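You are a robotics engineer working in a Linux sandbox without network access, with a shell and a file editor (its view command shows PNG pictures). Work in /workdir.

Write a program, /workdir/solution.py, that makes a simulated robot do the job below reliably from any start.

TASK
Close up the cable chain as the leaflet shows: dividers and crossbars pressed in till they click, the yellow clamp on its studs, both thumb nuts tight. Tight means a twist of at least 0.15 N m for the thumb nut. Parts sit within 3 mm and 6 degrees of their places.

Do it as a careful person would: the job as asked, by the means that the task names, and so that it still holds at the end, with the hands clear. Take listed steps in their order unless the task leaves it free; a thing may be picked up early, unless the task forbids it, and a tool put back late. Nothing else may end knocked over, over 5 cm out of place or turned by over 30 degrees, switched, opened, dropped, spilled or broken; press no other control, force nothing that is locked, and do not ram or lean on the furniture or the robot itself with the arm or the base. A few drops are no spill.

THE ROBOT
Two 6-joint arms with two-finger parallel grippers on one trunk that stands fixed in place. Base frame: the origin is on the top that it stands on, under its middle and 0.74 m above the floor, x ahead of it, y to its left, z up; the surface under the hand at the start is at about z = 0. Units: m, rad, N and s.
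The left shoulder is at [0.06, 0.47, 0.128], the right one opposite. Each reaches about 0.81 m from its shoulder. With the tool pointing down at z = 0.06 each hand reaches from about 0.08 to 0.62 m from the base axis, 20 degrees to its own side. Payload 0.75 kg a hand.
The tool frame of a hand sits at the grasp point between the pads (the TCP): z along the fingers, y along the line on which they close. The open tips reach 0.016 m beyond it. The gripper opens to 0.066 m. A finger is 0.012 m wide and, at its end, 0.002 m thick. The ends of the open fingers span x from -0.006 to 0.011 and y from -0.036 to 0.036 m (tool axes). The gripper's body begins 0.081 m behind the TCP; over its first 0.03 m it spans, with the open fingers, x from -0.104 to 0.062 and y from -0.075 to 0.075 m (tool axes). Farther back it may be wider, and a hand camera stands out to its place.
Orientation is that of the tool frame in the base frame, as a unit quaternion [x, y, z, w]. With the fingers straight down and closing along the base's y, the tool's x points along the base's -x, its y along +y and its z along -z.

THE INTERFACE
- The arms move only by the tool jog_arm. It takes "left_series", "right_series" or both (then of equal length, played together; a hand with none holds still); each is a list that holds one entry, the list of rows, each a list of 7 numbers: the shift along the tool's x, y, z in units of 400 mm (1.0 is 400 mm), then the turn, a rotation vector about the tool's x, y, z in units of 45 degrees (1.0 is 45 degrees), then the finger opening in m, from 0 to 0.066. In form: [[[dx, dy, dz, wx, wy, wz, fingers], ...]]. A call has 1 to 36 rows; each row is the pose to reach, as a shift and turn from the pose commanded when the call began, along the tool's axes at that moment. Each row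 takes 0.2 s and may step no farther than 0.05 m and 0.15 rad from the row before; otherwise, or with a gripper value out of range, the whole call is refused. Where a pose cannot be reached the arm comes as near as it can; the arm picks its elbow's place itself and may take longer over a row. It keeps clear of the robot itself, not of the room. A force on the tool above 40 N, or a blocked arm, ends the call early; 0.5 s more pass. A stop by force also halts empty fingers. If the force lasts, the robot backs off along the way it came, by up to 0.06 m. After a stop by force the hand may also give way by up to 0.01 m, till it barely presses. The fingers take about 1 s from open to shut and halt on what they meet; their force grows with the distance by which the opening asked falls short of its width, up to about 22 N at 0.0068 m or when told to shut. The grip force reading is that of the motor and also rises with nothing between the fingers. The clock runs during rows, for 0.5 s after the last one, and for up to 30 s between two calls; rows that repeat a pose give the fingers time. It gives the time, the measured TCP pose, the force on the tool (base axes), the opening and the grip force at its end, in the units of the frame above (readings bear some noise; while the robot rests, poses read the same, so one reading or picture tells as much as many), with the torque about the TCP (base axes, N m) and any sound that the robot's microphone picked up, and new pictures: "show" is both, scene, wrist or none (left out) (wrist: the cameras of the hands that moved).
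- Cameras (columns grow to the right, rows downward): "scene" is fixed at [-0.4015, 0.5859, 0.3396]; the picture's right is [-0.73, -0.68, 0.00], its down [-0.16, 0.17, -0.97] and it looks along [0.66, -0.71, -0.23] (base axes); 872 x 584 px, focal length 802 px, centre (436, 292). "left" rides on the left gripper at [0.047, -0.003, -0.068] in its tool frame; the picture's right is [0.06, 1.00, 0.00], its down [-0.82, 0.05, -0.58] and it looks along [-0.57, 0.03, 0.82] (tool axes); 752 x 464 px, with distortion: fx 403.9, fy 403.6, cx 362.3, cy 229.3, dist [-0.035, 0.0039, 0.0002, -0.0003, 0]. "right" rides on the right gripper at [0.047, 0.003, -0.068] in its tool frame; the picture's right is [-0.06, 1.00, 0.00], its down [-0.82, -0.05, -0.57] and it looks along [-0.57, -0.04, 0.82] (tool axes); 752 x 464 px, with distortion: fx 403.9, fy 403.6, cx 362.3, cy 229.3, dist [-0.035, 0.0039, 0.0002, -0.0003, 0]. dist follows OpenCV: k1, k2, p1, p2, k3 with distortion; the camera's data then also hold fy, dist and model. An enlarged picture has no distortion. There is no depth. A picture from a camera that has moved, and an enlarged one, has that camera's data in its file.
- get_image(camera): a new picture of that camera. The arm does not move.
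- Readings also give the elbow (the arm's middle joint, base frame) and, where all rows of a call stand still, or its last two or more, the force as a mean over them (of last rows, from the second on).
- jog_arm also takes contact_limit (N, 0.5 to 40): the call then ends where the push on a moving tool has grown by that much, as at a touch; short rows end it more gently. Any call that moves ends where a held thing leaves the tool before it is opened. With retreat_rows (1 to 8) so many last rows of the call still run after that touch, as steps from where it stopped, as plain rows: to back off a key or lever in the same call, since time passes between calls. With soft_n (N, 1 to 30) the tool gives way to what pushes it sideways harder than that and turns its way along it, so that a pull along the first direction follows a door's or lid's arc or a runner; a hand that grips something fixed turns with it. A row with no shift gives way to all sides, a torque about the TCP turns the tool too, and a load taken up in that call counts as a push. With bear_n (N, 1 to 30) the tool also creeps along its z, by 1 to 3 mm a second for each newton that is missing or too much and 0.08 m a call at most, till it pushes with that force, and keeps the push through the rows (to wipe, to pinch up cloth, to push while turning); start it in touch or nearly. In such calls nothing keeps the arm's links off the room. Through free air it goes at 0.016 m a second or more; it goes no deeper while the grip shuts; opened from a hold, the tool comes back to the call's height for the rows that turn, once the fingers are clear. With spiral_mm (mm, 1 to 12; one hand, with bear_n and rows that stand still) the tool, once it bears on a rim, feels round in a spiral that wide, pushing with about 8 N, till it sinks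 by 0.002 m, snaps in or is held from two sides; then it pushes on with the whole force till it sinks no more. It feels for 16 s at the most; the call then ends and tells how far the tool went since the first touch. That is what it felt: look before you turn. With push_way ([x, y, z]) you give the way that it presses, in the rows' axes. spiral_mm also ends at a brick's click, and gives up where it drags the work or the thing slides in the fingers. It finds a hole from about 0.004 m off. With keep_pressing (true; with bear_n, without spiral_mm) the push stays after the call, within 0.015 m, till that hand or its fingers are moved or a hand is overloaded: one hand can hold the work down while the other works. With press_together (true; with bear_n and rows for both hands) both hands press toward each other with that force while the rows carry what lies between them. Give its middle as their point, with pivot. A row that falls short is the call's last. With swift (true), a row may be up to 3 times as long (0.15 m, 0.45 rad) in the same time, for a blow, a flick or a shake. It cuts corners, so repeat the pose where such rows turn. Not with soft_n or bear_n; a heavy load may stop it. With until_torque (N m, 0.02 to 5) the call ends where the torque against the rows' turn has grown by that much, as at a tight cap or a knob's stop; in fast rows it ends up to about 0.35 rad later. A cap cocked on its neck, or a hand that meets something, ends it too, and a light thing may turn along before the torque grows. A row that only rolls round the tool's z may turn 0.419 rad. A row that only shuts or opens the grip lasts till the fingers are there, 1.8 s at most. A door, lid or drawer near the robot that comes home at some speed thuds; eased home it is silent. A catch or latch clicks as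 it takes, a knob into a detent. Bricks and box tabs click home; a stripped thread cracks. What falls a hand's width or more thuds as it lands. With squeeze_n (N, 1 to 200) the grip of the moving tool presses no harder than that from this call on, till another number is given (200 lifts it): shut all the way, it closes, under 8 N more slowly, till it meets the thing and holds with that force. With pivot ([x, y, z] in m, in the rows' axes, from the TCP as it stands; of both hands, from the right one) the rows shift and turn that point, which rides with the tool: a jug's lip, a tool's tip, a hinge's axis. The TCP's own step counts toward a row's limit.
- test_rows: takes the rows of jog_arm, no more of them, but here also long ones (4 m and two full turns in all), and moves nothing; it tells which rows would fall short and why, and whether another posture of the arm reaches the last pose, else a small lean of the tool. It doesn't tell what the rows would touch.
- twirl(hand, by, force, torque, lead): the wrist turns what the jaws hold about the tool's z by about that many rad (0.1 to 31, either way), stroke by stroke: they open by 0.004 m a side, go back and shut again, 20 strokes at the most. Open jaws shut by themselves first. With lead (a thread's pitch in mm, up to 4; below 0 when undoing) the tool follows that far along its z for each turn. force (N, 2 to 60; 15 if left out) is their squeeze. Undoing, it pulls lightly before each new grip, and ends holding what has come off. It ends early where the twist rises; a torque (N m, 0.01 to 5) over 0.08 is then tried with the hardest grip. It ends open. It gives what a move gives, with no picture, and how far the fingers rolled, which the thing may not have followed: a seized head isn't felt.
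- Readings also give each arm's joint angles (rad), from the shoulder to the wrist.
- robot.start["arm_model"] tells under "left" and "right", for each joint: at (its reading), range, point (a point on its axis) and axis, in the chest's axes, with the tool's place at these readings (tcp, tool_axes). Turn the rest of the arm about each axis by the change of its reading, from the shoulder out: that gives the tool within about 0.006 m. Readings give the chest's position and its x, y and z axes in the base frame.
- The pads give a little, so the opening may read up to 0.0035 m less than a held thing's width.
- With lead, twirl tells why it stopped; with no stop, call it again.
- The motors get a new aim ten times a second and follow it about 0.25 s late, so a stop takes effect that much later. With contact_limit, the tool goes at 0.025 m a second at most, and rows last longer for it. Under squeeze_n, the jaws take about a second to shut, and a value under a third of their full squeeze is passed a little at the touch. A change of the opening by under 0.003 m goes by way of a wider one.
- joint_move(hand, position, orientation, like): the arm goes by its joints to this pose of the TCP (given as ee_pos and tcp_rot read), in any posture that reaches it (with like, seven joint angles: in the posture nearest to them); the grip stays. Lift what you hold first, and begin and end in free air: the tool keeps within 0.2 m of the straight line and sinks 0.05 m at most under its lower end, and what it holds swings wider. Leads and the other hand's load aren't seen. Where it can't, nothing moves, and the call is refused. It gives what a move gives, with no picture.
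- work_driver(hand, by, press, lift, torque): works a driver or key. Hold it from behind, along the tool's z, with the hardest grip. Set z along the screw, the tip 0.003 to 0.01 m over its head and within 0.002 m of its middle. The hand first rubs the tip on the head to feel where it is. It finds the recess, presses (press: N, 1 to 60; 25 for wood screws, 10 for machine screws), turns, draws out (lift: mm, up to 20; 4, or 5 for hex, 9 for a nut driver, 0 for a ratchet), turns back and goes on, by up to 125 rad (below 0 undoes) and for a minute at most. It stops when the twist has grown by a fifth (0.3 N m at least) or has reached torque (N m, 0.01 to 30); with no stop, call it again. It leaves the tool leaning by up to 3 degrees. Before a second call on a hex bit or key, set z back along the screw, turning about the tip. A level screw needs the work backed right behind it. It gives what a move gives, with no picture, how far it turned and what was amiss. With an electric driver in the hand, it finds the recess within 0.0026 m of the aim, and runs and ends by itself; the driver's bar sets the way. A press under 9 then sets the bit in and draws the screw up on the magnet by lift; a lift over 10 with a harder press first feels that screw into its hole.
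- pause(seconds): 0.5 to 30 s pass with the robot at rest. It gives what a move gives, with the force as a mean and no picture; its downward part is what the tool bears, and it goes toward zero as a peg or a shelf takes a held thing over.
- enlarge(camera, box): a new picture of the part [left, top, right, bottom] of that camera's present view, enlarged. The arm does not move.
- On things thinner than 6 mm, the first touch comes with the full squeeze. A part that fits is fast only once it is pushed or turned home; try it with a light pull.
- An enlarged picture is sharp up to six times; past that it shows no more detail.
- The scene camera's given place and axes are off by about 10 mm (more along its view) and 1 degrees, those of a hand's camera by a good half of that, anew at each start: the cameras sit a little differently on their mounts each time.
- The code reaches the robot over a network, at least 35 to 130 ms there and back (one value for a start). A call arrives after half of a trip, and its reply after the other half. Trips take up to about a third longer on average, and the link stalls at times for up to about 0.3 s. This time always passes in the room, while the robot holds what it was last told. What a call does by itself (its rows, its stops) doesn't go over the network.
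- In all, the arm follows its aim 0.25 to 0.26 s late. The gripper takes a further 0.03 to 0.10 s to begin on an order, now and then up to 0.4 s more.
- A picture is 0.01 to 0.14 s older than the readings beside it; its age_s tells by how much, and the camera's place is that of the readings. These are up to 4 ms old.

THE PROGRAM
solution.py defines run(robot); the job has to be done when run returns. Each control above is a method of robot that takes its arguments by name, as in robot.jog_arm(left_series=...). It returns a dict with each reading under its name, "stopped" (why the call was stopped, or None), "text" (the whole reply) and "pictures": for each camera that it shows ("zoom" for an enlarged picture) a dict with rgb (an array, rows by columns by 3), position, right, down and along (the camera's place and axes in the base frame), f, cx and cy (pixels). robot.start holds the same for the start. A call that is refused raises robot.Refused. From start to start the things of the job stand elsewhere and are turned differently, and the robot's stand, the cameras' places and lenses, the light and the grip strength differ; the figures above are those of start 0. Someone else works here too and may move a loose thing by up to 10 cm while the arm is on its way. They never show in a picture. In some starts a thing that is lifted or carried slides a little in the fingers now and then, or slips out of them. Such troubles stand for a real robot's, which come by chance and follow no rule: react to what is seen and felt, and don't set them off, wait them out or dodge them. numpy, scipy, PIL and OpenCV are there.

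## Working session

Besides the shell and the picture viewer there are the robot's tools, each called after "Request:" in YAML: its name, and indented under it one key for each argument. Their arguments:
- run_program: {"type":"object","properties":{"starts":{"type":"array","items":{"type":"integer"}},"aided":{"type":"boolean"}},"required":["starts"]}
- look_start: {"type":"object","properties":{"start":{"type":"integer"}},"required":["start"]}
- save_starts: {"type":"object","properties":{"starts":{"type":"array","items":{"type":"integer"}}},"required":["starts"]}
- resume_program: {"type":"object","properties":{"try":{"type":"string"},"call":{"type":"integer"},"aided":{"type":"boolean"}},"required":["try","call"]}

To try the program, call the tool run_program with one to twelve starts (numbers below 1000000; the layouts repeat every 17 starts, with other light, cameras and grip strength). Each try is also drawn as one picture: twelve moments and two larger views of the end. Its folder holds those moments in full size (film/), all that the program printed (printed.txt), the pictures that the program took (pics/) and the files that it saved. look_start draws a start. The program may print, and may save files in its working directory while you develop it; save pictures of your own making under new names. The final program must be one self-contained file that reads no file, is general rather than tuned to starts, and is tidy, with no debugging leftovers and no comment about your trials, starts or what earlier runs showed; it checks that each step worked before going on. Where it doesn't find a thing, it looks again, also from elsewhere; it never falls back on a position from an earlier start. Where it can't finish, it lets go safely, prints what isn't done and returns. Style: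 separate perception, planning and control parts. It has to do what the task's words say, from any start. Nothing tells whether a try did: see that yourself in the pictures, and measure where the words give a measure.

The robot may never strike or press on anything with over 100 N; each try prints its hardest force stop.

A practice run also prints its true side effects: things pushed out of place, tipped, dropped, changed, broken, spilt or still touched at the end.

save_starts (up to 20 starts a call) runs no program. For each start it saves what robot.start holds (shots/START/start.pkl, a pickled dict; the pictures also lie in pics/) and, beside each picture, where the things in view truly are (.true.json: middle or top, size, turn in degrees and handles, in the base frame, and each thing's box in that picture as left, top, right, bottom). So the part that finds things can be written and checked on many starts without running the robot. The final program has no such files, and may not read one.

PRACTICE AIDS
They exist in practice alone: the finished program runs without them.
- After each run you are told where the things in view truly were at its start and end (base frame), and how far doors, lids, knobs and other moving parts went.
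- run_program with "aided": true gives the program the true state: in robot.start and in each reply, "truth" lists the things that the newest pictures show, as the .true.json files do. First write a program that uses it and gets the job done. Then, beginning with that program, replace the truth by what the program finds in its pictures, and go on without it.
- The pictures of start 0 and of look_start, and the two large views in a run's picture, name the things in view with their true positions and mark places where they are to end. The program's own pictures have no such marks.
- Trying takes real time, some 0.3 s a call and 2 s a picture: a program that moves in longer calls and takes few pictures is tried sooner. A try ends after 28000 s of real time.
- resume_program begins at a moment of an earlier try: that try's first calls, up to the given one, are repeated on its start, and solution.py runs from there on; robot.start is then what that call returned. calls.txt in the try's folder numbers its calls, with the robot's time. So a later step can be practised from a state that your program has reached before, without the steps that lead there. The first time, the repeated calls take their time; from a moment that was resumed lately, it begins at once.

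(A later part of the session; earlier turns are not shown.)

View /workdir/runs/002_start1/pics/000_scene.png

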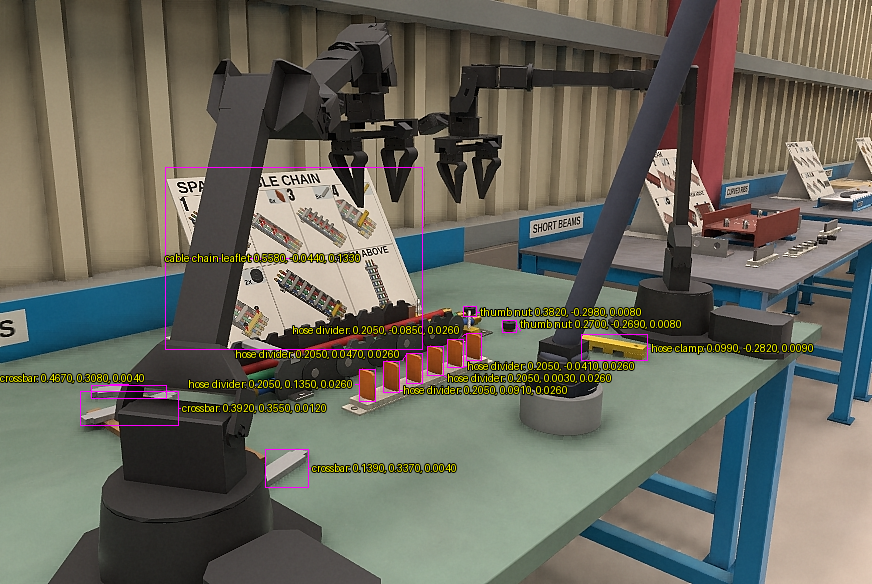

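```bash
cd /workdir; python3 -c "
import json,pickle
for s in range(17):
    d=json.load(open(f'shots/{s}/pics/000_scene.true.json'))
    st=pickle.load(open(f'shots/{s}/start.pkl','rb'))
    print('--- start',s, 'L',st['left_ee_pos'],'R',st['right_ee_pos'],'cam',st['pictures']['scene']['position'],st['pictures']['scene']['f'], 'chest',st['chest position'])
    for t in d['things']:
        print('   ',t['name'],t['centre'],t['size'],t['yaw'],t['tilt'],t['foot_top_z'], {k:v for k,v in t.items() if k not in ('name','centre','size','yaw','tilt','foot_top_z','box')} or '', 'V' if 'box' in t else '')
" | grep -v "divider.*XX" | awk '!/divider/ || ++c[int(NR/16)]<=2' | cut -c1-170
```

```text
--- start 0 L [0.3472, 0.0714, 0.2306] R [0.3691, -0.2927, 0.2331] cam [-0.4015  0.5859  0.3396] 802.3 chest [0.0001, -0.0, 0.1282]
    hose clamp [0.254, -0.441, 0.009] [0.024, 0.144, 0.018] -126.0 0 [0.0, 0.018]  V
    hose divider [0.205, 0.085, 0.026] [0.026, 0.004, 0.044] 0.0 0 [0.004, 0.048]  V
    hose divider [0.205, 0.041, 0.026] [0.026, 0.004, 0.044] 0.0 0 [0.004, 0.048]  V
    crossbar [0.136, 0.229, 0.004] [0.022, 0.114, 0.008] 34.0 0 [0.0, 0.008]  V
    crossbar [0.216, 0.307, 0.012] [0.022, 0.114, 0.008] 2.0 0 [0.008, 0.016]  V
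    crossbar [0.26, 0.23, 0.009] [0.022, 0.114, 0.008] -2.0 5 [0.0, 0.018]  V
    crossbar [0.352, 0.308, 0.012] [0.022, 0.114, 0.008] -1.0 0 [0.008, 0.016]  V
    crossbar [0.43, 0.242, 0.009] [0.022, 0.114, 0.008] 2.0 6 [0.0, 0.019]  V
    thumb nut [0.453, -0.04, 0.008] [0.024, 0.024, 0.016] 101.0 0 [0.0, 0.016]  
    thumb nut [0.411, -0.265, 0.009] [0.024, 0.024, 0.016] -167.0 0 [0.001, 0.017]  V
    cable chain leaflet [0.596, -0.009, 0.133] [0.42, 0.193, 0.265] -87.0 0 [0.0, 0.265]  V
--- start 1 L [0.2866, 0.044, 0.2604] R [0.3819, -0.2893, 0.233] cam [-0.4205  0.7359  0.3577] 723.0 chest [0.0003, -0.0001, 0.1281]
    hose clamp [0.099, -0.282, 0.009] [0.024, 0.144, 0.018] -81.0 0 [0.0, 0.018]  V
    hose divider [0.205, 0.135, 0.026] [0.026, 0.004, 0.044] 0.0 0 [0.004, 0.048]  V
    hose divider [0.205, 0.091, 0.026] [0.026, 0.004, 0.044] 0.0 0 [0.004, 0.048]  V
    crossbar [0.139, 0.337, 0.004] [0.022, 0.114, 0.008] 14.0 0 [0.0, 0.008]  V
    crossbar [0.248, 0.358, 0.012] [0.022, 0.114, 0.008] 0.0 0 [0.008, 0.016]  
    crossbar [0.3, 0.352, 0.012] [0.022, 0.114, 0.008] 1.0 0 [0.008, 0.016]  
    crossbar [0.467, 0.308, 0.004] [0.022, 0.114, 0.008] -27.0 0 [0.0, 0.008]  V
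    crossbar [0.392, 0.355, 0.012] [0.022, 0.114, 0.008] -2.0 0 [0.008, 0.016]  V
    thumb nut [0.382, -0.298, 0.008] [0.024, 0.024, 0.016] 81.0 0 [0.0, 0.016]  V
    thumb nut [0.27, -0.269, 0.008] [0.024, 0.024, 0.016] -156.0 0 [0.0, 0.016]  V
    cable chain leaflet [0.558, -0.044, 0.133] [0.42, 0.193, 0.265] -90.0 0 [0.0, 0.265]  V
--- start 2 L [0.2904, 0.0052, 0.231] R [0.3039, -0.2878, 0.3431] cam [-0.4108 -0.6797  0.5619] 792.4 chest [-0.0002, 0.0001, 0.128]
    hose clamp [0.102, -0.281, 0.009] [0.024, 0.144, 0.018] -128.0 0 [0.0, 0.018]  V
    hose divider [0.155, 0.085, 0.026] [0.026, 0.004, 0.044] 0.0 0 [0.004, 0.048]  V
    hose divider [0.155, 0.041, 0.026] [0.026, 0.004, 0.044] 0.0 0 [0.004, 0.048]  V
    crossbar [0.085, 0.262, 0.004] [0.022, 0.114, 0.008] 25.0 0 [0.0, 0.008]  V
    crossbar [0.198, 0.308, 0.012] [0.022, 0.114, 0.008] 0.0 0 [0.008, 0.016]  V
    crossbar [0.25, 0.302, 0.012] [0.022, 0.114, 0.008] 1.0 0 [0.008, 0.016]  V
    crossbar [0.302, 0.308, 0.012] [0.022, 0.114, 0.008] -1.0 0 [0.008, 0.016]  V
    crossbar [0.424, 0.336, 0.004] [0.022, 0.114, 0.008] 1.0 0 [0.0, 0.008]  V
    thumb nut [0.308, -0.37, 0.008] [0.024, 0.024, 0.016] -35.0 0 [0.0, 0.016]  
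    thumb nut [0.213, -0.124, 0.008] [0.024, 0.024, 0.016] -129.0 0 [0.0, 0.016]  V
    cable chain leaflet [0.526, -0.025, 0.133] [0.42, 0.193, 0.265] -88.0 0 [0.0, 0.265]  V
--- start 3 L [0.3372, 0.1084, 0.231] R [0.3295, -0.1296, 0.2664] cam [-0.0435  1.1251  0.7097] 802.3 chest [-0.0002, 0.0, 0.128]
    hose clamp [0.388, -0.376, 0.009] [0.024, 0.144, 0.018] -56.0 0 [0.0, 0.018]  V
    hose divider [0.255, 0.135, 0.026] [0.026, 0.004, 0.044] 0.0 0 [0.004, 0.048]  V
    hose divider [0.255, 0.091, 0.026] [0.026, 0.004, 0.044] 0.0 0 [0.004, 0.048]  V
    crossbar [0.175, 0.319, 0.004] [0.022, 0.114, 0.008] -36.0 0 [0.0, 0.008]  V
    crossbar [0.298, 0.358, 0.012] [0.022, 0.114, 0.008] 0.0 0 [0.008, 0.016]  V
    crossbar [0.34, 0.355, 0.012] [0.022, 0.114, 0.008] 2.0 0 [0.008, 0.016]  V
    crossbar [0.402, 0.358, 0.012] [0.022, 0.114, 0.008] -1.0 0 [0.008, 0.016]  V
    crossbar [0.541, 0.312, 0.004] [0.022, 0.114, 0.008] 9.0 0 [0.0, 0.008]  V
    thumb nut [0.162, -0.077, 0.008] [0.024, 0.024, 0.016] 117.0 0 [0.0, 0.016]  V
    cable chain leaflet [0.607, -0.024, 0.133] [0.42, 0.193, 0.265] -92.0 0 [0.0, 0.265]  V
--- start 4 L [0.3362, 0.1127, 0.2322] R [0.3096, -0.1716, 0.2329] cam [-0.4124 -0.5753  0.3496] 802.3 chest [0.0001, 0.0, 0.1281]
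    hose clamp [0.427, -0.059, 0.009] [0.024, 0.144, 0.018] 0.0 0 [0.0, 0.018]  
    hose divider [0.205, 0.135, 0.026] [0.026, 0.004, 0.044] 0.0 0 [0.004, 0.048]  V
    hose divider [0.205, 0.091, 0.026] [0.026, 0.004, 0.044] 0.0 0 [0.004, 0.048]  V
    crossbar [0.126, 0.343, 0.004] [0.022, 0.114, 0.008] 11.0 0 [0.0, 0.008]  V
    crossbar [0.259, 0.356, 0.012] [0.022, 0.114, 0.008] 0.0 0 [0.008, 0.016]  V
    crossbar [0.306, 0.356, 0.012] [0.022, 0.114, 0.008] -2.0 0 [0.008, 0.016]  V
    crossbar [0.352, 0.358, 0.012] [0.022, 0.114, 0.008] -1.0 0 [0.008, 0.016]  V
    crossbar [0.476, 0.34, 0.004] [0.022, 0.114, 0.008] -10.0 0 [0.0, 0.008]  V
    thumb nut [0.292, -0.293, 0.008] [0.024, 0.024, 0.016] -153.0 0 [0.0, 0.016]  V
    thumb nut [0.118, -0.039, 0.008] [0.024, 0.024, 0.016] -16.0 0 [0.0, 0.016]  V
    cable chain leaflet [0.591, -0.024, 0.133] [0.42, 0.193, 0.265] -90.0 0 [0.0, 0.265]  V
--- start 5 L [0.3404, 0.0989, 0.2307] R [0.3193, -0.1536, 0.2321] cam [0.1207 0.258  0.9911] 662.1 chest [-0.0001, 0.0001, 0.1281]
    hose clamp [0.232, -0.249, 0.009] [0.024, 0.144, 0.018] 117.0 0 [0.0, 0.018]  V
    hose divider [0.255, 0.085, 0.026] [0.026, 0.004, 0.044] 0.0 0 [0.004, 0.048]  V
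    hose divider [0.255, 0.041, 0.026] [0.026, 0.004, 0.044] 0.0 0 [0.004, 0.048]  V
    crossbar [0.217, 0.213, 0.004] [0.022, 0.114, 0.008] 27.0 0 [0.0, 0.008]  V
    crossbar [0.303, 0.302, 0.012] [0.022, 0.114, 0.008] 0.0 0 [0.008, 0.016]  V
    crossbar [0.35, 0.302, 0.012] [0.022, 0.114, 0.008] 1.0 0 [0.008, 0.016]  V
    crossbar [0.404, 0.306, 0.012] [0.022, 0.114, 0.008] 3.0 0 [0.008, 0.016]  V
    crossbar [0.484, 0.241, 0.009] [0.022, 0.114, 0.008] 1.0 7 [-0.001, 0.019]  V
    thumb nut [0.116, 0.025, 0.008] [0.024, 0.024, 0.016] 146.0 0 [0.0, 0.016]  V
    thumb nut [0.097, -0.238, 0.008] [0.024, 0.024, 0.016] -167.0 0 [0.0, 0.016]  V
    cable chain leaflet [0.614, -0.098, 0.133] [0.42, 0.193, 0.265] -96.0 0 [0.0, 0.265]  V
--- start 6 L [0.3295, 0.1314, 0.2543] R [0.3234, -0.1455, 0.2691] cam [ 0.1126 -0.8073  0.4579] 802.3 chest [0.0001, 0.0, 0.1281]
    hose clamp [0.238, -0.248, 0.009] [0.024, 0.144, 0.018] 5.0 0 [0.0, 0.018]  V
    hose divider [0.255, 0.135, 0.026] [0.026, 0.004, 0.044] 0.0 0 [0.004, 0.048]  V
    hose divider [0.255, 0.091, 0.026] [0.026, 0.004, 0.044] 0.0 0 [0.004, 0.048]  V
    crossbar [0.166, 0.341, 0.004] [0.022, 0.114, 0.008] 33.0 0 [0.0, 0.008]  V
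    crossbar [0.289, 0.357, 0.012] [0.022, 0.114, 0.008] 3.0 0 [0.008, 0.016]  V
    crossbar [0.35, 0.352, 0.012] [0.022, 0.114, 0.008] 1.0 0 [0.008, 0.016]  V
    crossbar [0.402, 0.354, 0.012] [0.022, 0.114, 0.008] -2.0 0 [0.008, 0.016]  V
    crossbar [0.53, 0.323, 0.004] [0.022, 0.114, 0.008] -17.0 0 [0.0, 0.008]  V
    thumb nut [0.296, 0.063, 0.008] [0.024, 0.024, 0.016] -90.0 0 [0.0, 0.016]  V
    thumb nut [0.314, -0.127, 0.008] [0.024, 0.024, 0.016] 20.0 0 [0.0, 0.016]  V
    cable chain leaflet [0.598, 0.024, 0.133] [0.42, 0.193, 0.265] -84.0 0 [0.0, 0.265]  V
--- start 7 L [0.396, 0.4698, 0.2047] R [0.2936, -0.2991, 0.3518] cam [-0.3629  0.6617  0.53  ] 649.9 chest [0.0, -0.0, 0.128]
    hose clamp [0.17, -0.343, 0.009] [0.024, 0.144, 0.018] 172.0 0 [0.0, 0.018]  V
    hose divider [0.205, 0.085, 0.026] [0.026, 0.004, 0.044] 0.0 0 [0.004, 0.048]  V
    hose divider [0.205, 0.041, 0.026] [0.026, 0.004, 0.044] 0.0 0 [0.004, 0.048]  V
    crossbar [0.085, 0.288, 0.004] [0.022, 0.114, 0.008] 6.0 0 [0.0, 0.008]  V
    crossbar [0.166, 0.252, 0.01] [0.022, 0.114, 0.008] -22.0 7 [-0.001, 0.021]  V
    crossbar [0.3, 0.302, 0.012] [0.022, 0.114, 0.008] 1.0 0 [0.008, 0.016]  V
    crossbar [0.349, 0.302, 0.012] [0.022, 0.114, 0.008] -2.0 0 [0.008, 0.016]  V
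    crossbar [0.505, 0.307, 0.004] [0.022, 0.114, 0.008] -8.0 0 [0.0, 0.008]  V
    thumb nut [0.409, -0.367, 0.008] [0.024, 0.024, 0.016] -16.0 0 [0.0, 0.016]  V
    thumb nut [0.205, -0.22, 0.008] [0.024, 0.024, 0.016] 9.0 0 [0.0, 0.016]  V
--- start 8 L [0.2697, 0.2297, 0.3311] R [0.2894, -0.0208, 0.2304] cam [-0.4947 -0.516   0.3648] 802.3 chest [-0.0, -0.0, 0.1281]
    hose clamp [0.12, -0.181, 0.009] [0.024, 0.144, 0.018] 62.0 0 [0.0, 0.018]  V
    hose divider [0.255, 0.235, 0.026] [0.026, 0.004, 0.044] 0.0 0 [0.004, 0.048]  V
    hose divider [0.255, 0.191, 0.026] [0.026, 0.004, 0.044] 0.0 0 [0.004, 0.048]  V
    crossbar [0.152, 0.319, 0.004] [0.022, 0.114, 0.008] 23.0 0 [0.0, 0.008]  V
    crossbar [0.229, 0.392, 0.009] [0.022, 0.114, 0.008] -10.0 6 [0.0, 0.019]  V
    crossbar [0.349, 0.454, 0.012] [0.022, 0.114, 0.008] 2.0 0 [0.008, 0.016]  V
    crossbar [0.518, 0.357, 0.004] [0.022, 0.114, 0.008] 0.0 0 [0.0, 0.008]  V
    crossbar [0.498, 0.493, 0.004] [0.022, 0.114, 0.008] 22.0 0 [0.0, 0.008]  V
    thumb nut [0.487, 0.09, 0.008] [0.024, 0.024, 0.016] -88.0 0 [0.0, 0.016]  
    thumb nut [0.419, -0.237, 0.008] [0.024, 0.024, 0.016] -150.0 0 [0.0, 0.016]  V
    cable chain leaflet [0.644, 0.1, 0.133] [0.42, 0.193, 0.265] -90.0 0 [0.0, 0.265]  V
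--- start 9 L [0.3084, 0.1745, 0.2688] R [0.3419, -0.092, 0.2314] cam [-0.6643  0.9003  0.4419] 802.3 chest [0.0001, 0.0, 0.1282]
    hose clamp [0.23, -0.188, 0.009] [0.024, 0.144, 0.018] -16.0 0 [0.0, 0.018]  V
    hose divider [0.255, 0.185, 0.026] [0.026, 0.004, 0.044] 0.0 0 [0.004, 0.048]  V
    hose divider [0.255, 0.141, 0.026] [0.026, 0.004, 0.044] 0.0 0 [0.004, 0.048]  V
    crossbar [0.15, 0.305, 0.004] [0.022, 0.114, 0.008] 15.0 0 [0.0, 0.008]  V
    crossbar [0.237, 0.343, 0.01] [0.022, 0.114, 0.008] -4.0 6 [0.0, 0.019]  V
    crossbar [0.35, 0.402, 0.012] [0.022, 0.114, 0.008] 1.0 0 [0.008, 0.016]  V
    crossbar [0.39, 0.402, 0.012] [0.022, 0.114, 0.008] 1.0 0 [0.008, 0.016]  V
    crossbar [0.513, 0.359, 0.004] [0.022, 0.114, 0.008] -13.0 0 [0.0, 0.008]  V
    thumb nut [0.397, -0.23, 0.008] [0.024, 0.024, 0.016] -55.0 0 [0.0, 0.016]  V
    thumb nut [0.403, -0.348, 0.008] [0.024, 0.024, 0.016] 15.0 0 [0.0, 0.016]  V
    cable chain leaflet [0.605, -0.028, 0.133] [0.42, 0.193, 0.265] -84.0 0 [0.0, 0.265]  V
--- start 10 L [0.3967, 0.4704, 0.2638] R [0.3876, -0.3827, 0.2673] cam [-0.1032  0.1609  1.0511] 662.3 chest [-0.0, 0.0001, 0.1279]
    hose clamp [0.215, -0.337, 0.009] [0.024, 0.144, 0.018] -164.0 0 [0.0, 0.018]  V
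    hose divider [0.155, 0.035, 0.026] [0.026, 0.004, 0.044] 0.0 0 [0.004, 0.048]  V
    hose divider [0.155, -0.009, 0.026] [0.026, 0.004, 0.044] 0.0 0 [0.004, 0.048]  V
    crossbar [0.061, 0.249, 0.004] [0.022, 0.114, 0.008] -12.0 0 [0.0, 0.008]  V
    crossbar [0.198, 0.258, 0.012] [0.022, 0.114, 0.008] 0.0 0 [0.008, 0.016]  V
    crossbar [0.257, 0.254, 0.012] [0.022, 0.114, 0.008] 2.0 0 [0.008, 0.016]  V
    crossbar [0.301, 0.256, 0.012] [0.022, 0.114, 0.008] -4.0 0 [0.008, 0.016]  V
    crossbar [0.48, 0.222, 0.004] [0.022, 0.114, 0.008] -4.0 0 [0.0, 0.008]  V
    thumb nut [0.38, -0.091, 0.008] [0.024, 0.024, 0.016] -8.0 0 [0.0, 0.016]  V
    thumb nut [0.335, -0.385, 0.008] [0.024, 0.024, 0.016] -176.0 0 [0.0, 0.016]  V
    cable chain leaflet [0.541, -0.068, 0.133] [0.42, 0.193, 0.265] -91.0 0 [0.0, 0.265]  V
--- start 11 L [0.3479, 0.0682, 0.2527] R [0.3456, -0.2357, 0.2621] cam [-0.0354 -0.9409  0.4378] 802.3 chest [-0.0, -0.0, 0.1278]
    hose clamp [0.483, -0.406, 0.009] [0.024, 0.144, 0.018] 159.0 0 [0.0, 0.018]  V
    hose divider [0.255, 0.085, 0.026] [0.026, 0.004, 0.044] 0.0 0 [0.004, 0.048]  V
    hose divider [0.255, 0.041, 0.026] [0.026, 0.004, 0.044] 0.0 0 [0.004, 0.048]  V
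    crossbar [0.152, 0.291, 0.004] [0.022, 0.114, 0.008] -37.0 0 [0.0, 0.008]  V
    crossbar [0.298, 0.308, 0.012] [0.022, 0.114, 0.008] 0.0 0 [0.008, 0.016]  V
    crossbar [0.36, 0.308, 0.012] [0.022, 0.114, 0.008] 1.0 0 [0.008, 0.016]  V
    crossbar [0.402, 0.308, 0.012] [0.022, 0.114, 0.008] -1.0 0 [0.008, 0.016]  V
    crossbar [0.55, 0.314, 0.004] [0.022, 0.114, 0.008] 7.0 0 [0.0, 0.008]  V
    thumb nut [0.331, -0.325, 0.008] [0.024, 0.024, 0.016] -158.0 0 [0.0, 0.016]  V
    thumb nut [0.33, -0.406, 0.008] [0.024, 0.024, 0.016] 131.0 0 [0.0, 0.016]  V
    cable chain leaflet [0.635, -0.051, 0.133] [0.42, 0.193, 0.265] -88.0 0 [0.0, 0.265]  V
--- start 12 L [0.2886, 0.0276, 0.2304] R [0.4308, -0.3692, 0.2333] cam [-0.4807 -0.6892  0.3379] 802.3 chest [0.0001, 0.0, 0.1279]
    hose clamp [0.219, -0.393, 0.009] [0.024, 0.144, 0.018] 39.0 0 [0.0, 0.018]  V
    hose divider [0.155, 0.135, 0.026] [0.026, 0.004, 0.044] 0.0 0 [0.004, 0.048]  V
    hose divider [0.155, 0.091, 0.026] [0.026, 0.004, 0.044] 0.0 0 [0.004, 0.048]  V
    crossbar [0.042, 0.255, 0.004] [0.022, 0.114, 0.008] 2.0 0 [0.0, 0.008]  V
    crossbar [0.183, 0.353, 0.012] [0.022, 0.114, 0.008] -2.0 0 [0.008, 0.016]  V
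    crossbar [0.25, 0.355, 0.012] [0.022, 0.114, 0.008] 0.0 0 [0.008, 0.016]  V
    crossbar [0.302, 0.358, 0.012] [0.022, 0.114, 0.008] -1.0 0 [0.008, 0.016]  V
    crossbar [0.474, 0.324, 0.004] [0.022, 0.114, 0.008] -11.0 0 [0.0, 0.008]  V
    thumb nut [0.44, -0.408, 0.008] [0.024, 0.024, 0.016] -75.0 0 [0.0, 0.016]  V
    thumb nut [0.071, -0.046, 0.008] [0.024, 0.024, 0.016] 128.0 0 [0.0, 0.016]  V
    cable chain leaflet [0.507, -0.11, 0.133] [0.42, 0.193, 0.265] -95.0 0 [0.0, 0.265]  V
--- start 13 L [0.3434, 0.0881, 0.2304] R [0.3028, -0.1843, 0.2909] cam [-0.4958 -1.3108  0.7709] 802.3 chest [-0.0, 0.0001, 0.1283]
    hose clamp [0.354, -0.321, 0.009] [0.024, 0.144, 0.018] -51.0 0 [0.0, 0.018]  V
    hose divider [0.205, 0.135, 0.026] [0.026, 0.004, 0.044] 0.0 0 [0.004, 0.048]  V
    hose divider [0.205, 0.091, 0.026] [0.026, 0.004, 0.044] 0.0 0 [0.004, 0.048]  V
    crossbar [0.175, 0.278, 0.008] [0.022, 0.114, 0.008] 22.0 23 [0.0, 0.016]  V
    crossbar [0.248, 0.358, 0.012] [0.022, 0.114, 0.008] 0.0 0 [0.008, 0.016]  V
    crossbar [0.286, 0.354, 0.012] [0.022, 0.114, 0.008] 0.0 0 [0.008, 0.016]  V
    crossbar [0.352, 0.358, 0.012] [0.022, 0.114, 0.008] -1.0 0 [0.008, 0.016]  V
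    crossbar [0.53, 0.219, 0.004] [0.022, 0.114, 0.008] -4.0 0 [0.0, 0.008]  
    thumb nut [0.261, -0.256, 0.008] [0.024, 0.024, 0.016] 166.0 0 [0.0, 0.016]  V
    thumb nut [0.072, -0.087, 0.008] [0.024, 0.024, 0.016] 166.0 0 [0.0, 0.016]  V
    cable chain leaflet [0.59, -0.071, 0.133] [0.42, 0.193, 0.265] -89.0 0 [0.0, 0.265]  V
--- start 14 L [0.3967, 0.4701, 0.2772] R [0.2881, -0.3738, 0.2834] cam [-0.6861  0.7861  0.6929] 802.3 chest [-0.0001, -0.0002, 0.128]
    hose clamp [0.135, -0.265, 0.009] [0.024, 0.144, 0.018] -175.0 0 [0.0, 0.018]  V
    hose divider [0.255, 0.035, 0.026] [0.026, 0.004, 0.044] 0.0 0 [0.004, 0.048]  V
    hose divider [0.255, -0.009, 0.026] [0.026, 0.004, 0.044] 0.0 0 [0.004, 0.048]  V
    crossbar [0.218, 0.173, 0.004] [0.022, 0.114, 0.008] 27.0 0 [0.0, 0.008]  V
    crossbar [0.298, 0.258, 0.012] [0.022, 0.114, 0.008] 0.0 0 [0.008, 0.016]  V
    crossbar [0.35, 0.252, 0.012] [0.022, 0.114, 0.008] 1.0 0 [0.008, 0.016]  V
    crossbar [0.402, 0.258, 0.012] [0.022, 0.114, 0.008] -1.0 0 [0.008, 0.016]  V
    crossbar [0.539, 0.203, 0.004] [0.022, 0.114, 0.008] 14.0 0 [0.0, 0.008]  V
    thumb nut [0.374, -0.464, 0.008] [0.024, 0.024, 0.016] 135.0 0 [0.0, 0.016]  V
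    thumb nut [0.178, -0.124, 0.008] [0.024, 0.024, 0.016] 106.0 0 [0.0, 0.016]  V
--- start 15 L [0.3335, 0.12, 0.2318] R [0.3409, -0.0964, 0.2312] cam [ 0.0504 -0.8771  0.3606] 802.3 chest [0.0, -0.0, 0.128]
    hose clamp [0.21, -0.258, 0.009] [0.024, 0.144, 0.018] -75.0 0 [0.0, 0.018]  V
    hose divider [0.255, 0.135, 0.026] [0.026, 0.004, 0.044] 0.0 0 [0.004, 0.048]  V
    hose divider [0.255, 0.091, 0.026] [0.026, 0.004, 0.044] 0.0 0 [0.004, 0.048]  V
    crossbar [0.244, 0.281, 0.009] [0.022, 0.114, 0.008] 10.0 5 [0.0, 0.018]  V
    crossbar [0.298, 0.358, 0.012] [0.022, 0.114, 0.008] 0.0 0 [0.008, 0.016]  V
    crossbar [0.35, 0.352, 0.012] [0.022, 0.114, 0.008] 1.0 0 [0.008, 0.016]  V
    crossbar [0.402, 0.358, 0.012] [0.022, 0.114, 0.008] -1.0 0 [0.008, 0.016]  V
    crossbar [0.576, 0.316, 0.004] [0.022, 0.114, 0.008] -12.0 0 [0.0, 0.008]  V
    thumb nut [0.319, -0.004, 0.008] [0.024, 0.024, 0.016] 50.0 0 [0.0, 0.016]  V
    thumb nut [0.456, -0.356, 0.008] [0.024, 0.024, 0.016] 102.0 0 [0.0, 0.016]  V
    cable chain leaflet [0.62, 0.016, 0.133] [0.42, 0.193, 0.265] -91.0 0 [0.0, 0.265]  V
--- start 16 L [0.3352, 0.1134, 0.2315] R [0.3365, -0.1102, 0.231] cam [-0.4088 -1.448   0.686 ] 802.3 chest [-0.0002, -0.0, 0.1281]
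    hose clamp [0.446, -0.299, 0.009] [0.024, 0.144, 0.018] -160.0 0 [0.0, 0.018]  V
    hose divider [0.155, 0.185, 0.026] [0.026, 0.004, 0.044] 0.0 0 [0.004, 0.048]  V
    hose divider [0.155, 0.141, 0.026] [0.026, 0.004, 0.044] 0.0 0 [0.004, 0.048]  V
    crossbar [0.072, 0.318, 0.004] [0.022, 0.114, 0.008] 24.0 0 [0.0, 0.008]  V
    crossbar [0.198, 0.408, 0.012] [0.022, 0.114, 0.008] 0.0 0 [0.008, 0.016]  V
    crossbar [0.242, 0.403, 0.012] [0.022, 0.114, 0.008] 1.0 0 [0.008, 0.016]  V
    crossbar [0.302, 0.408, 0.012] [0.022, 0.114, 0.008] -1.0 0 [0.008, 0.016]  V
    crossbar [0.423, 0.367, 0.004] [0.022, 0.114, 0.008] -13.0 0 [0.0, 0.008]  V
    thumb nut [0.37, -0.235, 0.008] [0.024, 0.024, 0.016] 99.0 0 [0.0, 0.016]  V
    thumb nut [0.394, -0.027, 0.008] [0.024, 0.024, 0.016] -125.0 0 [0.0, 0.016]  
    cable chain leaflet [0.55, 0.009, 0.133] [0.42, 0.193, 0.265] -89.0 0 [0.0, 0.265]  V
```

```bash
cd /workdir; mkdir -p dev; cat > dev/montage.py <<'EOF'
import sys, cv2, numpy as np
def montage(imgs, cols, scale=1.0):
    imgs=[cv2.resize(i,None,fx=scale,fy=scale,interpolation=cv2.INTER_AREA if scale<1 else cv2.INTER_CUBIC) for i in imgs]
    h=max(i.shape[0] for i in imgs); w=max(i.shape[1] for i in imgs)
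    rows=(len(imgs)+cols-1)//cols
    M=np.zeros((rows*h,cols*w,3),np.uint8)
    for k,i in enumerate(imgs):
        r,c=divmod(k,cols); M[r*h:r*h+i.shape[0],c*w:c*w+i.shape[1]]=i
    return M
if __name__=='__main__':
    out=sys.argv[1]; cols=int(sys.argv[2]); scale=float(sys.argv[3])
    ims=[]
    for f in sys.argv[4:]:
        im=cv2.imread(f); cv2.putText(im,'/'.join(f.split('/')[-3:]),(5,20),cv2.FONT_HERSHEY_SIMPLEX,0.6,(0,255,255),2); ims.append(im)
    cv2.imwrite(out,montage(ims,cols,scale))
EOF
python3 dev/montage.py pics/m1.png 3 0.75 shots/{0,1,2,3,4,5,6,7,8}/pics/000_scene.png;  python3 dev/montage.py pics/m2.png 3 0.75 shots/{9,10,11,12,13,14,15,16}/pics/000_scene.png
```

```text
(no output)
```

View /workdir/pics/m1.png

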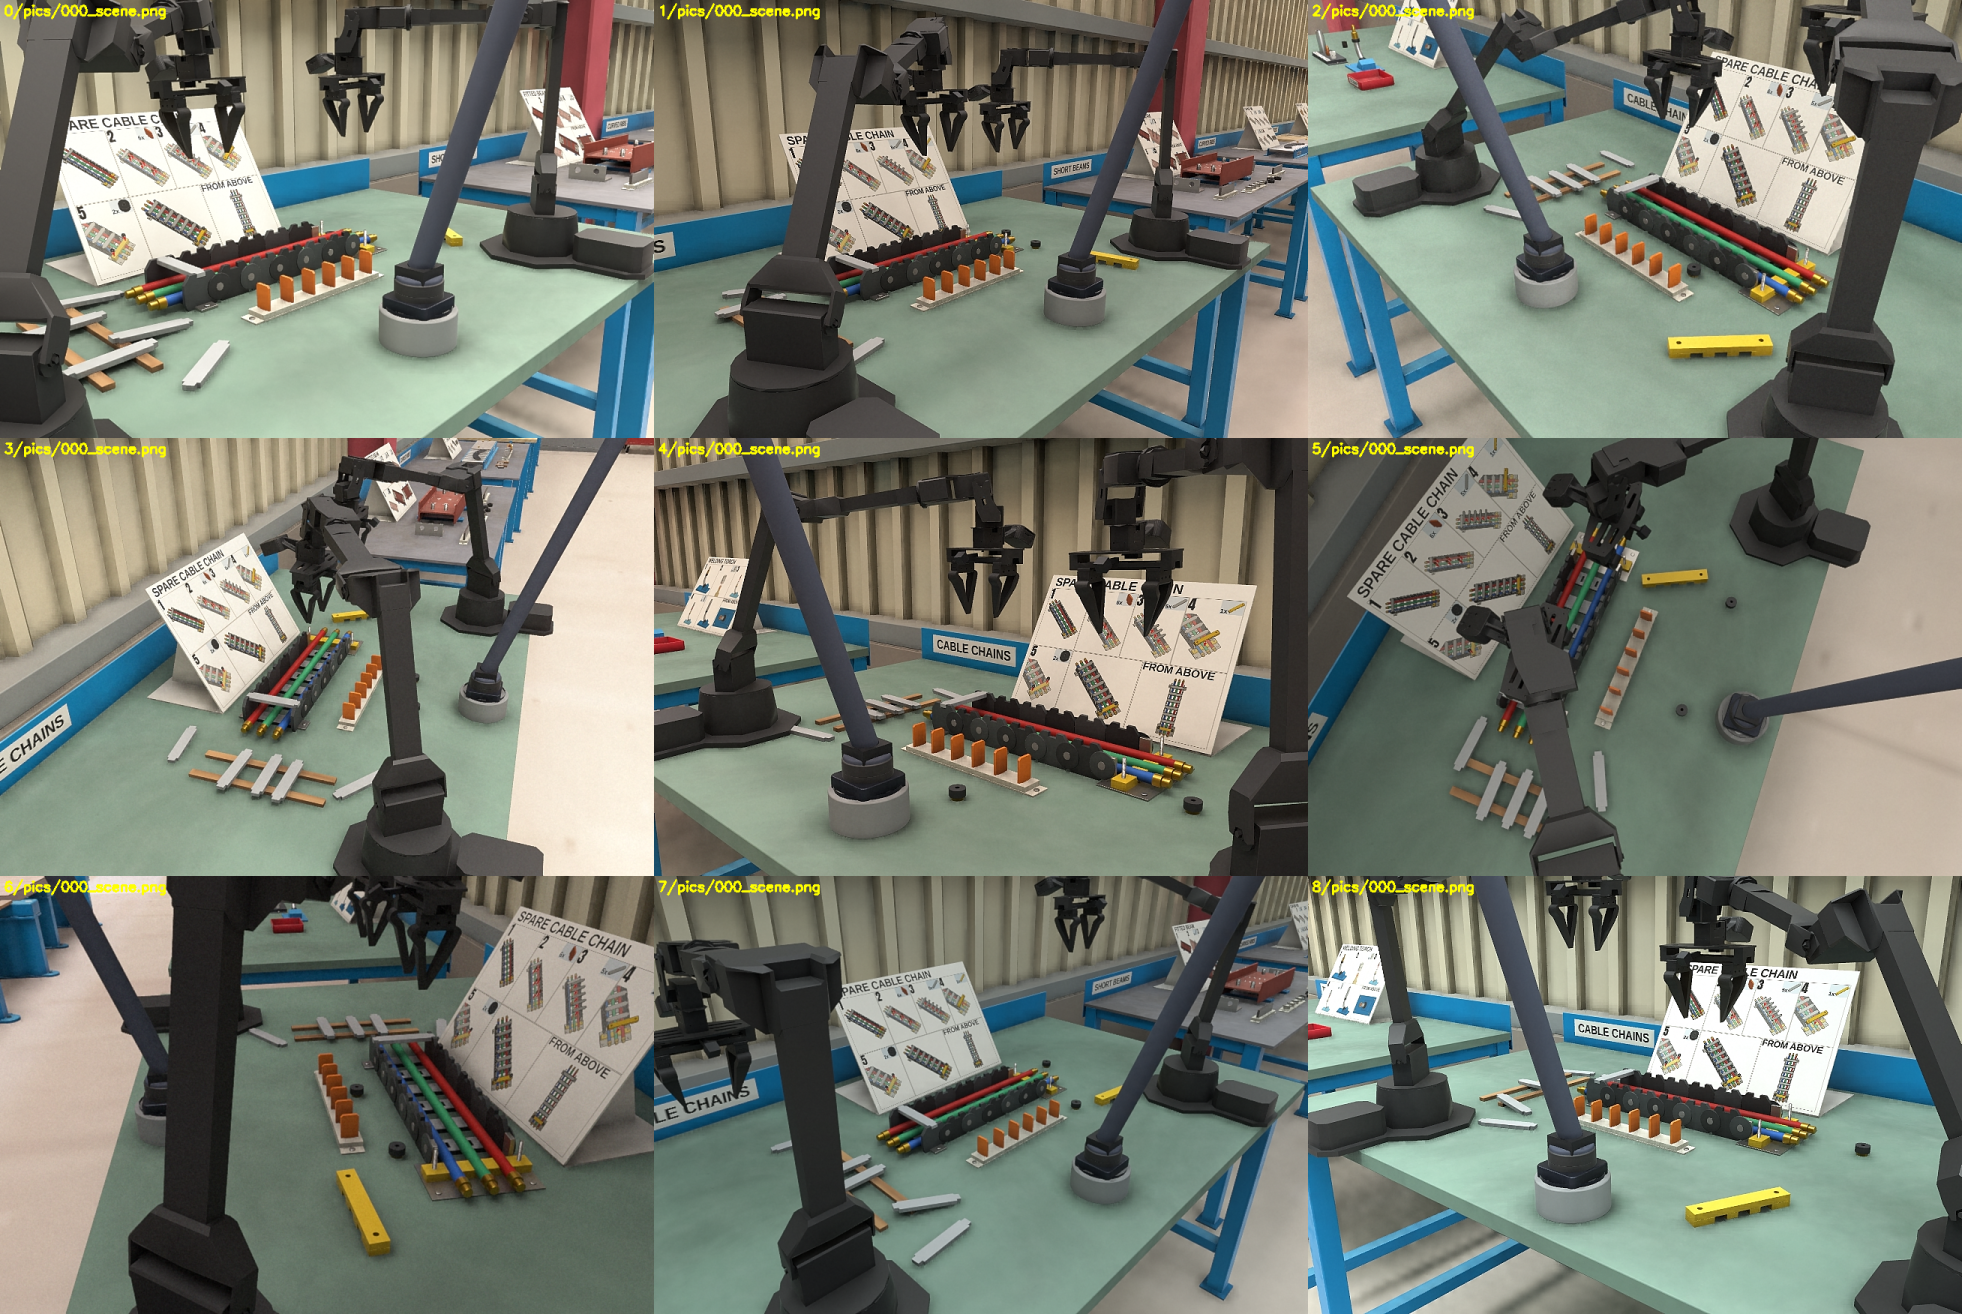

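View /workdir/pics/m2.png

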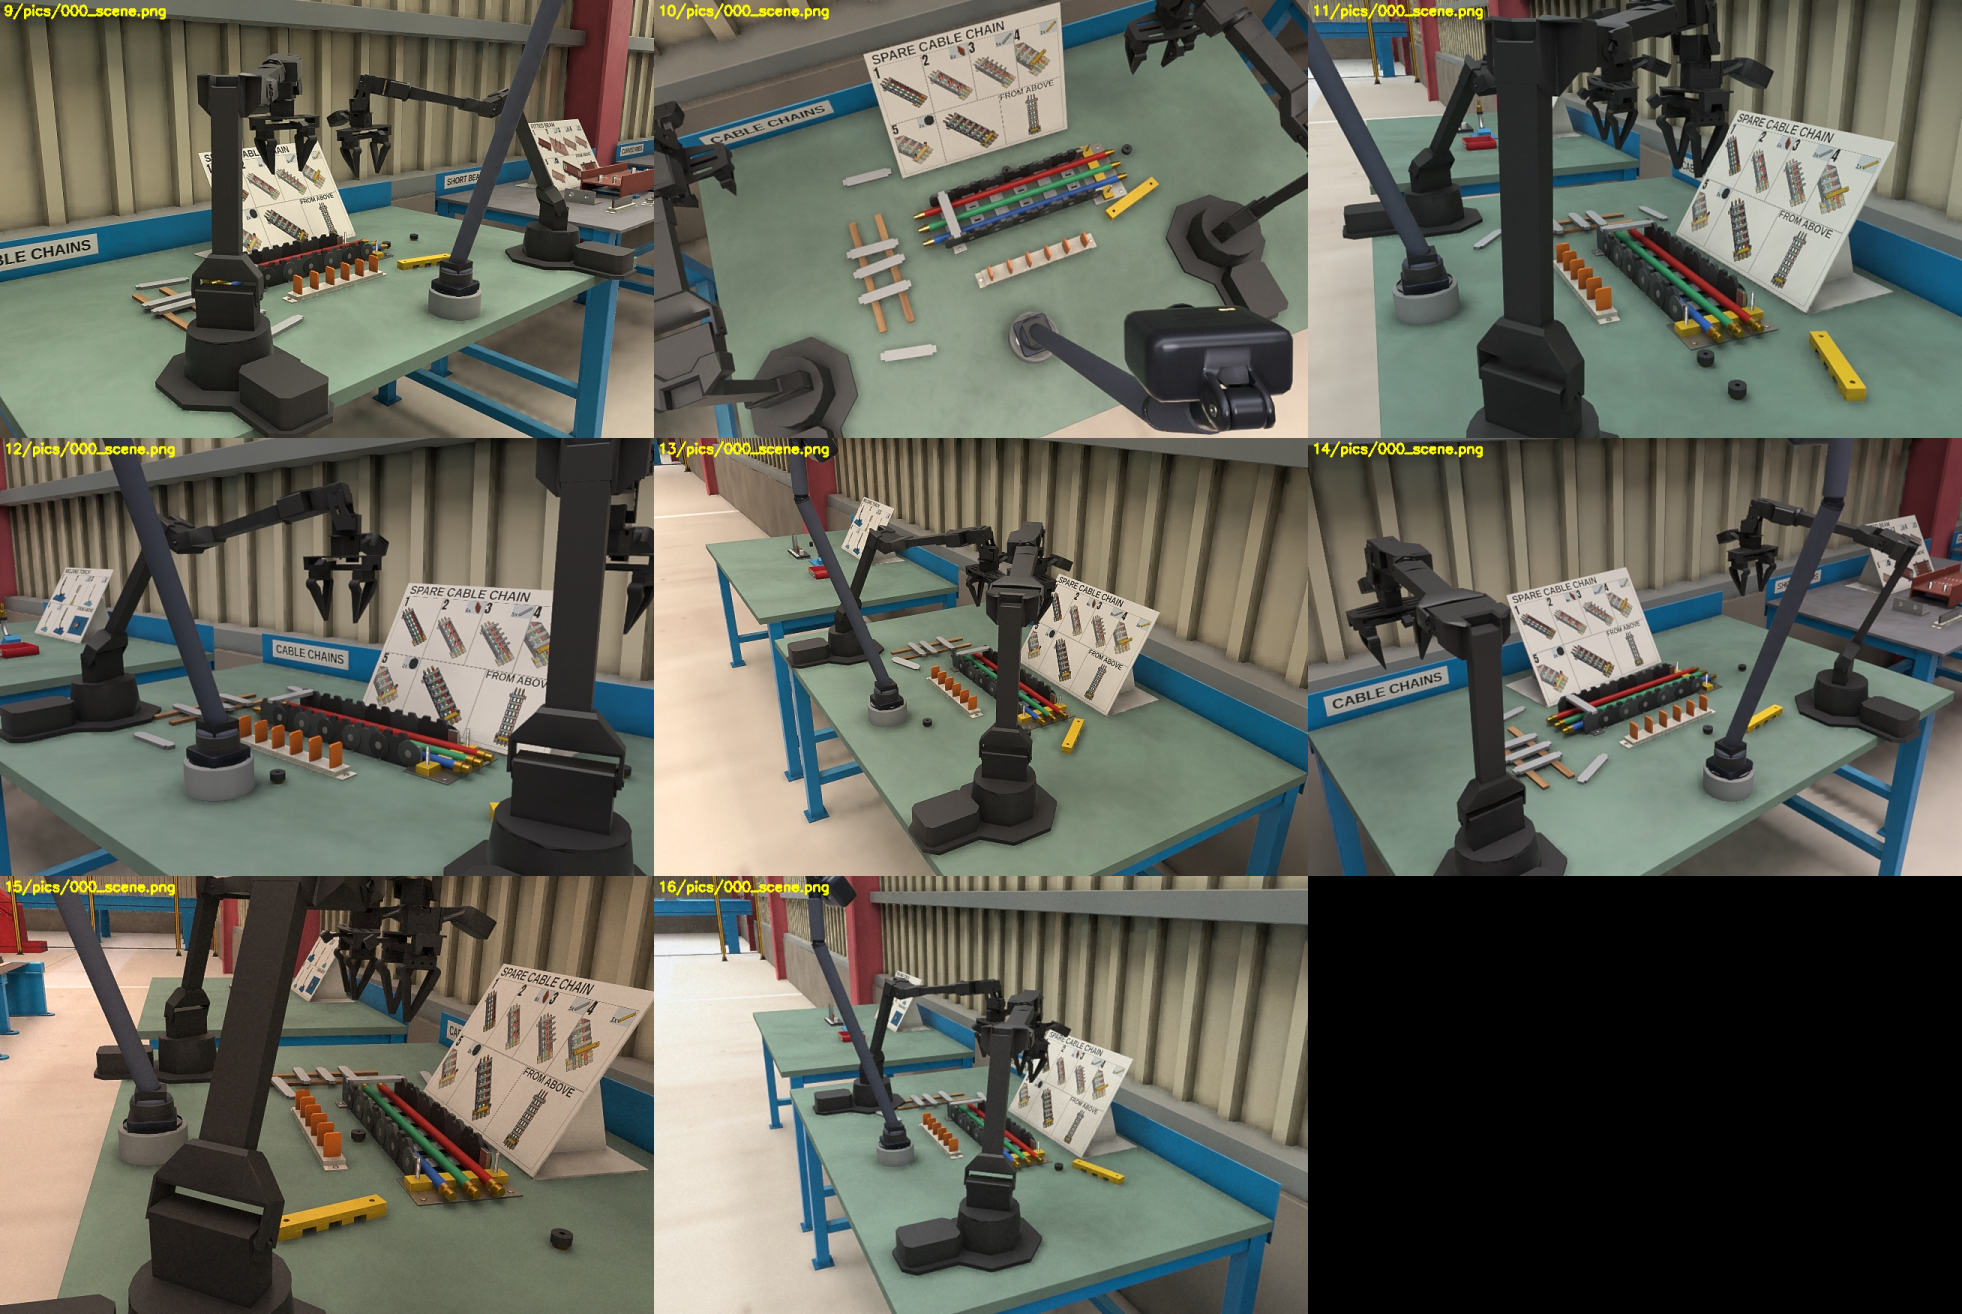

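```bash
cd /workdir; cat > solution.py <<'EOF'
import numpy as np
def run(robot):
    st=robot.start
    print(st.get('truth'))
    for box in ([480,180,650,300],[630,180,810,310],[470,280,640,400],[620,290,800,425],[330,330,560,480],[540,380,740,490]):
        r=robot.enlarge(camera='scene',box=box)
        print({k:v for k,v in r['pictures']['zoom'].items() if k!='rgb'}, r['pictures']['zoom']['rgb'].shape)
    print(r['text'])
    print(r.keys())
EOF
```

```text
(no output)
```

Request:
run_program:
  starts: [4]
  aided: true

```text
start 4: the program ran to its end; ended at 0 s after 6 calls; force stops 0; side effects: none; picture: runs/003_start4/film.png
truly, at the start (base frame, m): hose clamp middle [0.427, -0.059, 0.009], turned 0.0 degrees; hose divider middle [0.205, 0.135, 0.026], turned 0.0 degrees; hose divider middle [0.205, 0.091, 0.026], turned 0.0 degrees; hose divider middle [0.205, 0.047, 0.026], turned 0.0 degrees; hose divider middle [0.205, 0.003, 0.026], turned 0.0 degrees; hose divider middle [0.205, -0.041, 0.026], turned 0.0 degrees; hose divider middle [0.205, -0.085, 0.026], turned 0.0 degrees; crossbar middle [0.126, 0.343, 0.004], turned 11.0 degrees; crossbar middle [0.259, 0.356, 0.012], turned 0.0 degrees; crossbar middle [0.306, 0.356, 0.012], turned -2.0 degrees; crossbar middle [0.352, 0.358, 0.012], turned -1.0 degrees; crossbar middle [0.476, 0.34, 0.004], turned -10.0 degrees; thumb nut middle [0.292, -0.293, 0.008], turned -153.0 degrees; thumb nut middle [0.118, -0.039, 0.008], turned -16.0 degrees; cable chain leaflet middle [0.591, -0.024, 0.133], turned -90.0 degrees
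truly, at the end (base frame, m): hose clamp middle [0.427, -0.059, 0.009], turned 0.0 degrees; hose divider middle [0.205, 0.135, 0.026], turned 0.0 degrees; hose divider middle [0.205, 0.091, 0.026], turned 0.0 degrees; hose divider middle [0.205, 0.047, 0.026], turned 0.0 degrees; hose divider middle [0.205, 0.003, 0.026], turned 0.0 degrees; hose divider middle [0.205, -0.041, 0.026], turned 0.0 degrees; hose divider middle [0.205, -0.085, 0.026], turned 0.0 degrees; crossbar middle [0.126, 0.343, 0.004], turned 11.0 degrees; crossbar middle [0.259, 0.356, 0.012], turned 0.0 degrees; crossbar middle [0.306, 0.356, 0.012], turned -2.0 degrees; crossbar middle [0.352, 0.358, 0.012], turned -1.0 degrees; crossbar middle [0.476, 0.34, 0.004], turned -10.0 degrees; thumb nut middle [0.292, -0.293, 0.008], turned -153.0 degrees; thumb nut middle [0.118, -0.039, 0.008], turned -16.0 degrees; cable chain leaflet middle [0.591, -0.024, 0.133], turned -90.0 degrees
rossbar', 'centre': [0.306, 0.356, 0.012], 'size': [0.022, 0.114, 0.008], 'yaw': -2.0, 'tilt': 0, 'foot_top_z': [0.008, 0.016]}, {'name': 'crossbar', 'centre': [0.352, 0.358, 0.012], 'size': [0.022, 0.114, 0.008], 'yaw': -1.0, 'tilt': 0, 'foot_top_z': [0.008, 0.016]}, {'name': 'crossbar', 'centre': [0.476, 0.34, 0.004], 'size': [0.022, 0.114, 0.008], 'yaw': -10.0, 'tilt': 0, 'foot_top_z': [0.0, 0.008]}, {'name': 'thumb nut', 'centre': [0.292, -0.293, 0.008], 'size': [0.024, 0.024, 0.016], 'yaw': -153.0, 'tilt': 0, 'foot_top_z': [0.0, 0.016]}, {'name': 'thumb nut', 'centre': [0.118, -0.039, 0.008], 'size': [0.024, 0.024, 0.016], 'yaw': -16.0, 'tilt': 0, 'foot_top_z': [0.0, 0.016]}, {'name': 'cable chain leaflet', 'centre': [0.591, -0.024, 0.133], 'size': [0.42, 0.193, 0.265], 'yaw': -90.0, 'tilt': 0, 'foot_top_z': [0.0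, 0.265]}]
{'position': array([-0.4124, -0.5753,  0.3496]), 'right': array([ 0.6821, -0.7313,  0.    ]), 'down': array([-0.1556, -0.1451, -0.9771]), 'along': array([ 0.7145,  0.6665, -0.2128]), 'f': 3904.3, 'cx': -191.8, 'cy': 545.1, 'age_s': 0.084} (584, 872, 3)
{'position': array([-0.4124, -0.5753,  0.3496]), 'right': array([ 0.6821, -0.7313,  0.    ]), 'down': array([-0.1556, -0.1451, -0.9771]), 'along': array([ 0.7145,  0.6665, -0.2128]), 'f': 3604.0, 'cx': -839.8, 'cy': 503.1, 'age_s': 0.097} (584, 872, 3)
{'position': array([-0.4124, -0.5753,  0.3496]), 'right': array([ 0.6821, -0.7313,  0.    ]), 'down': array([-0.1556, -0.1451, -0.9771]), 'along': array([ 0.7145,  0.6665, -0.2128]), 'f': 3904.3, 'cx': -143.1, 'cy': 58.4, 'age_s': 0.1} (584, 872, 3)
{'position': array([-0.4124, -0.5753,  0.3496]), 'right': array([ 0.6821, -0.7313,  0.    ]), 'down': array([-0.1556, -0.1451, -0.9771]), 'along': array([ 0.7145,  0.6665, -0.2128]), 'f': 3470.5, 'cx': -749.3, 'cy': 8.7, 'age_s': 0.08} (584, 872, 3)
{'position': array([-0.4124, -0.5753,  0.3496]), 'right': array([ 0.6821, -0.7313,  0.    ]), 'down': array([-0.1556, -0.1451, -0.9771]), 'along': array([ 0.7145,  0.6665, -0.2128]), 'f': 3041.6, 'cx': 401.9, 'cy': -136.4, 'age_s': 0.083} (584, 872, 3)
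{'position': array([-0.4124, -0.5753,  0.3496]), 'right': array([ 0.6821, -0.7313,  0.    ]), 'down': array([-0.1556, -0.1451, -0.9771]), 'along': array([ 0.7145,  0.6665, -0.2128]), 'f': 3497.9, 'cx': -453.4, 'cy': -331.5, 'age_s': 0.096} (584, 872, 3)
4.36 times; it has an f, cx and cy of its own
dict_keys(['stopped', 'text', '4.36 times; it has an f, cx and cy of its own', 'truth', 'pictures'])
```

```bash
cd /workdir; ls runs/003_start4 runs/003_start4/*/; cat runs/003_start4/calls.txt; python3 dev/montage.py pics/m1.png 2 1.0 runs/003_start4/pics/00[1-4]*zoom*.png; python3 dev/montage.py pics/m2.png 2 1.0 runs/003_start4/pics/00[5-6]*zoom*.png
```

```text
runs/003_start4:
calls.txt
film
film.png
pics
printed.txt
solution.py

runs/003_start4/film/:
00_0s.png
01_0s.png
02_0s.png
03_0s.png
04_0s.png
05_0s.png
06_0s.png
07_0s.png
08_0s.png
09_0s.png
10_0s.png
11_0s.png

runs/003_start4/pics/:
000_left.json
000_left.png
000_right.json
000_right.png
000_scene.json
000_scene.png
001_zoom.json
001_zoom.png
002_zoom.json
002_zoom.png
003_zoom.json
003_zoom.png
004_zoom.json
004_zoom.png
005_zoom.json
005_zoom.png
006_zoom.json
006_zoom.png
1 0.1 s enlarge
2 0.2 s enlarge
3 0.2 s enlarge
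4 0.3 s enlarge
5 0.4 s enlarge
6 0.5 s enlarge
```

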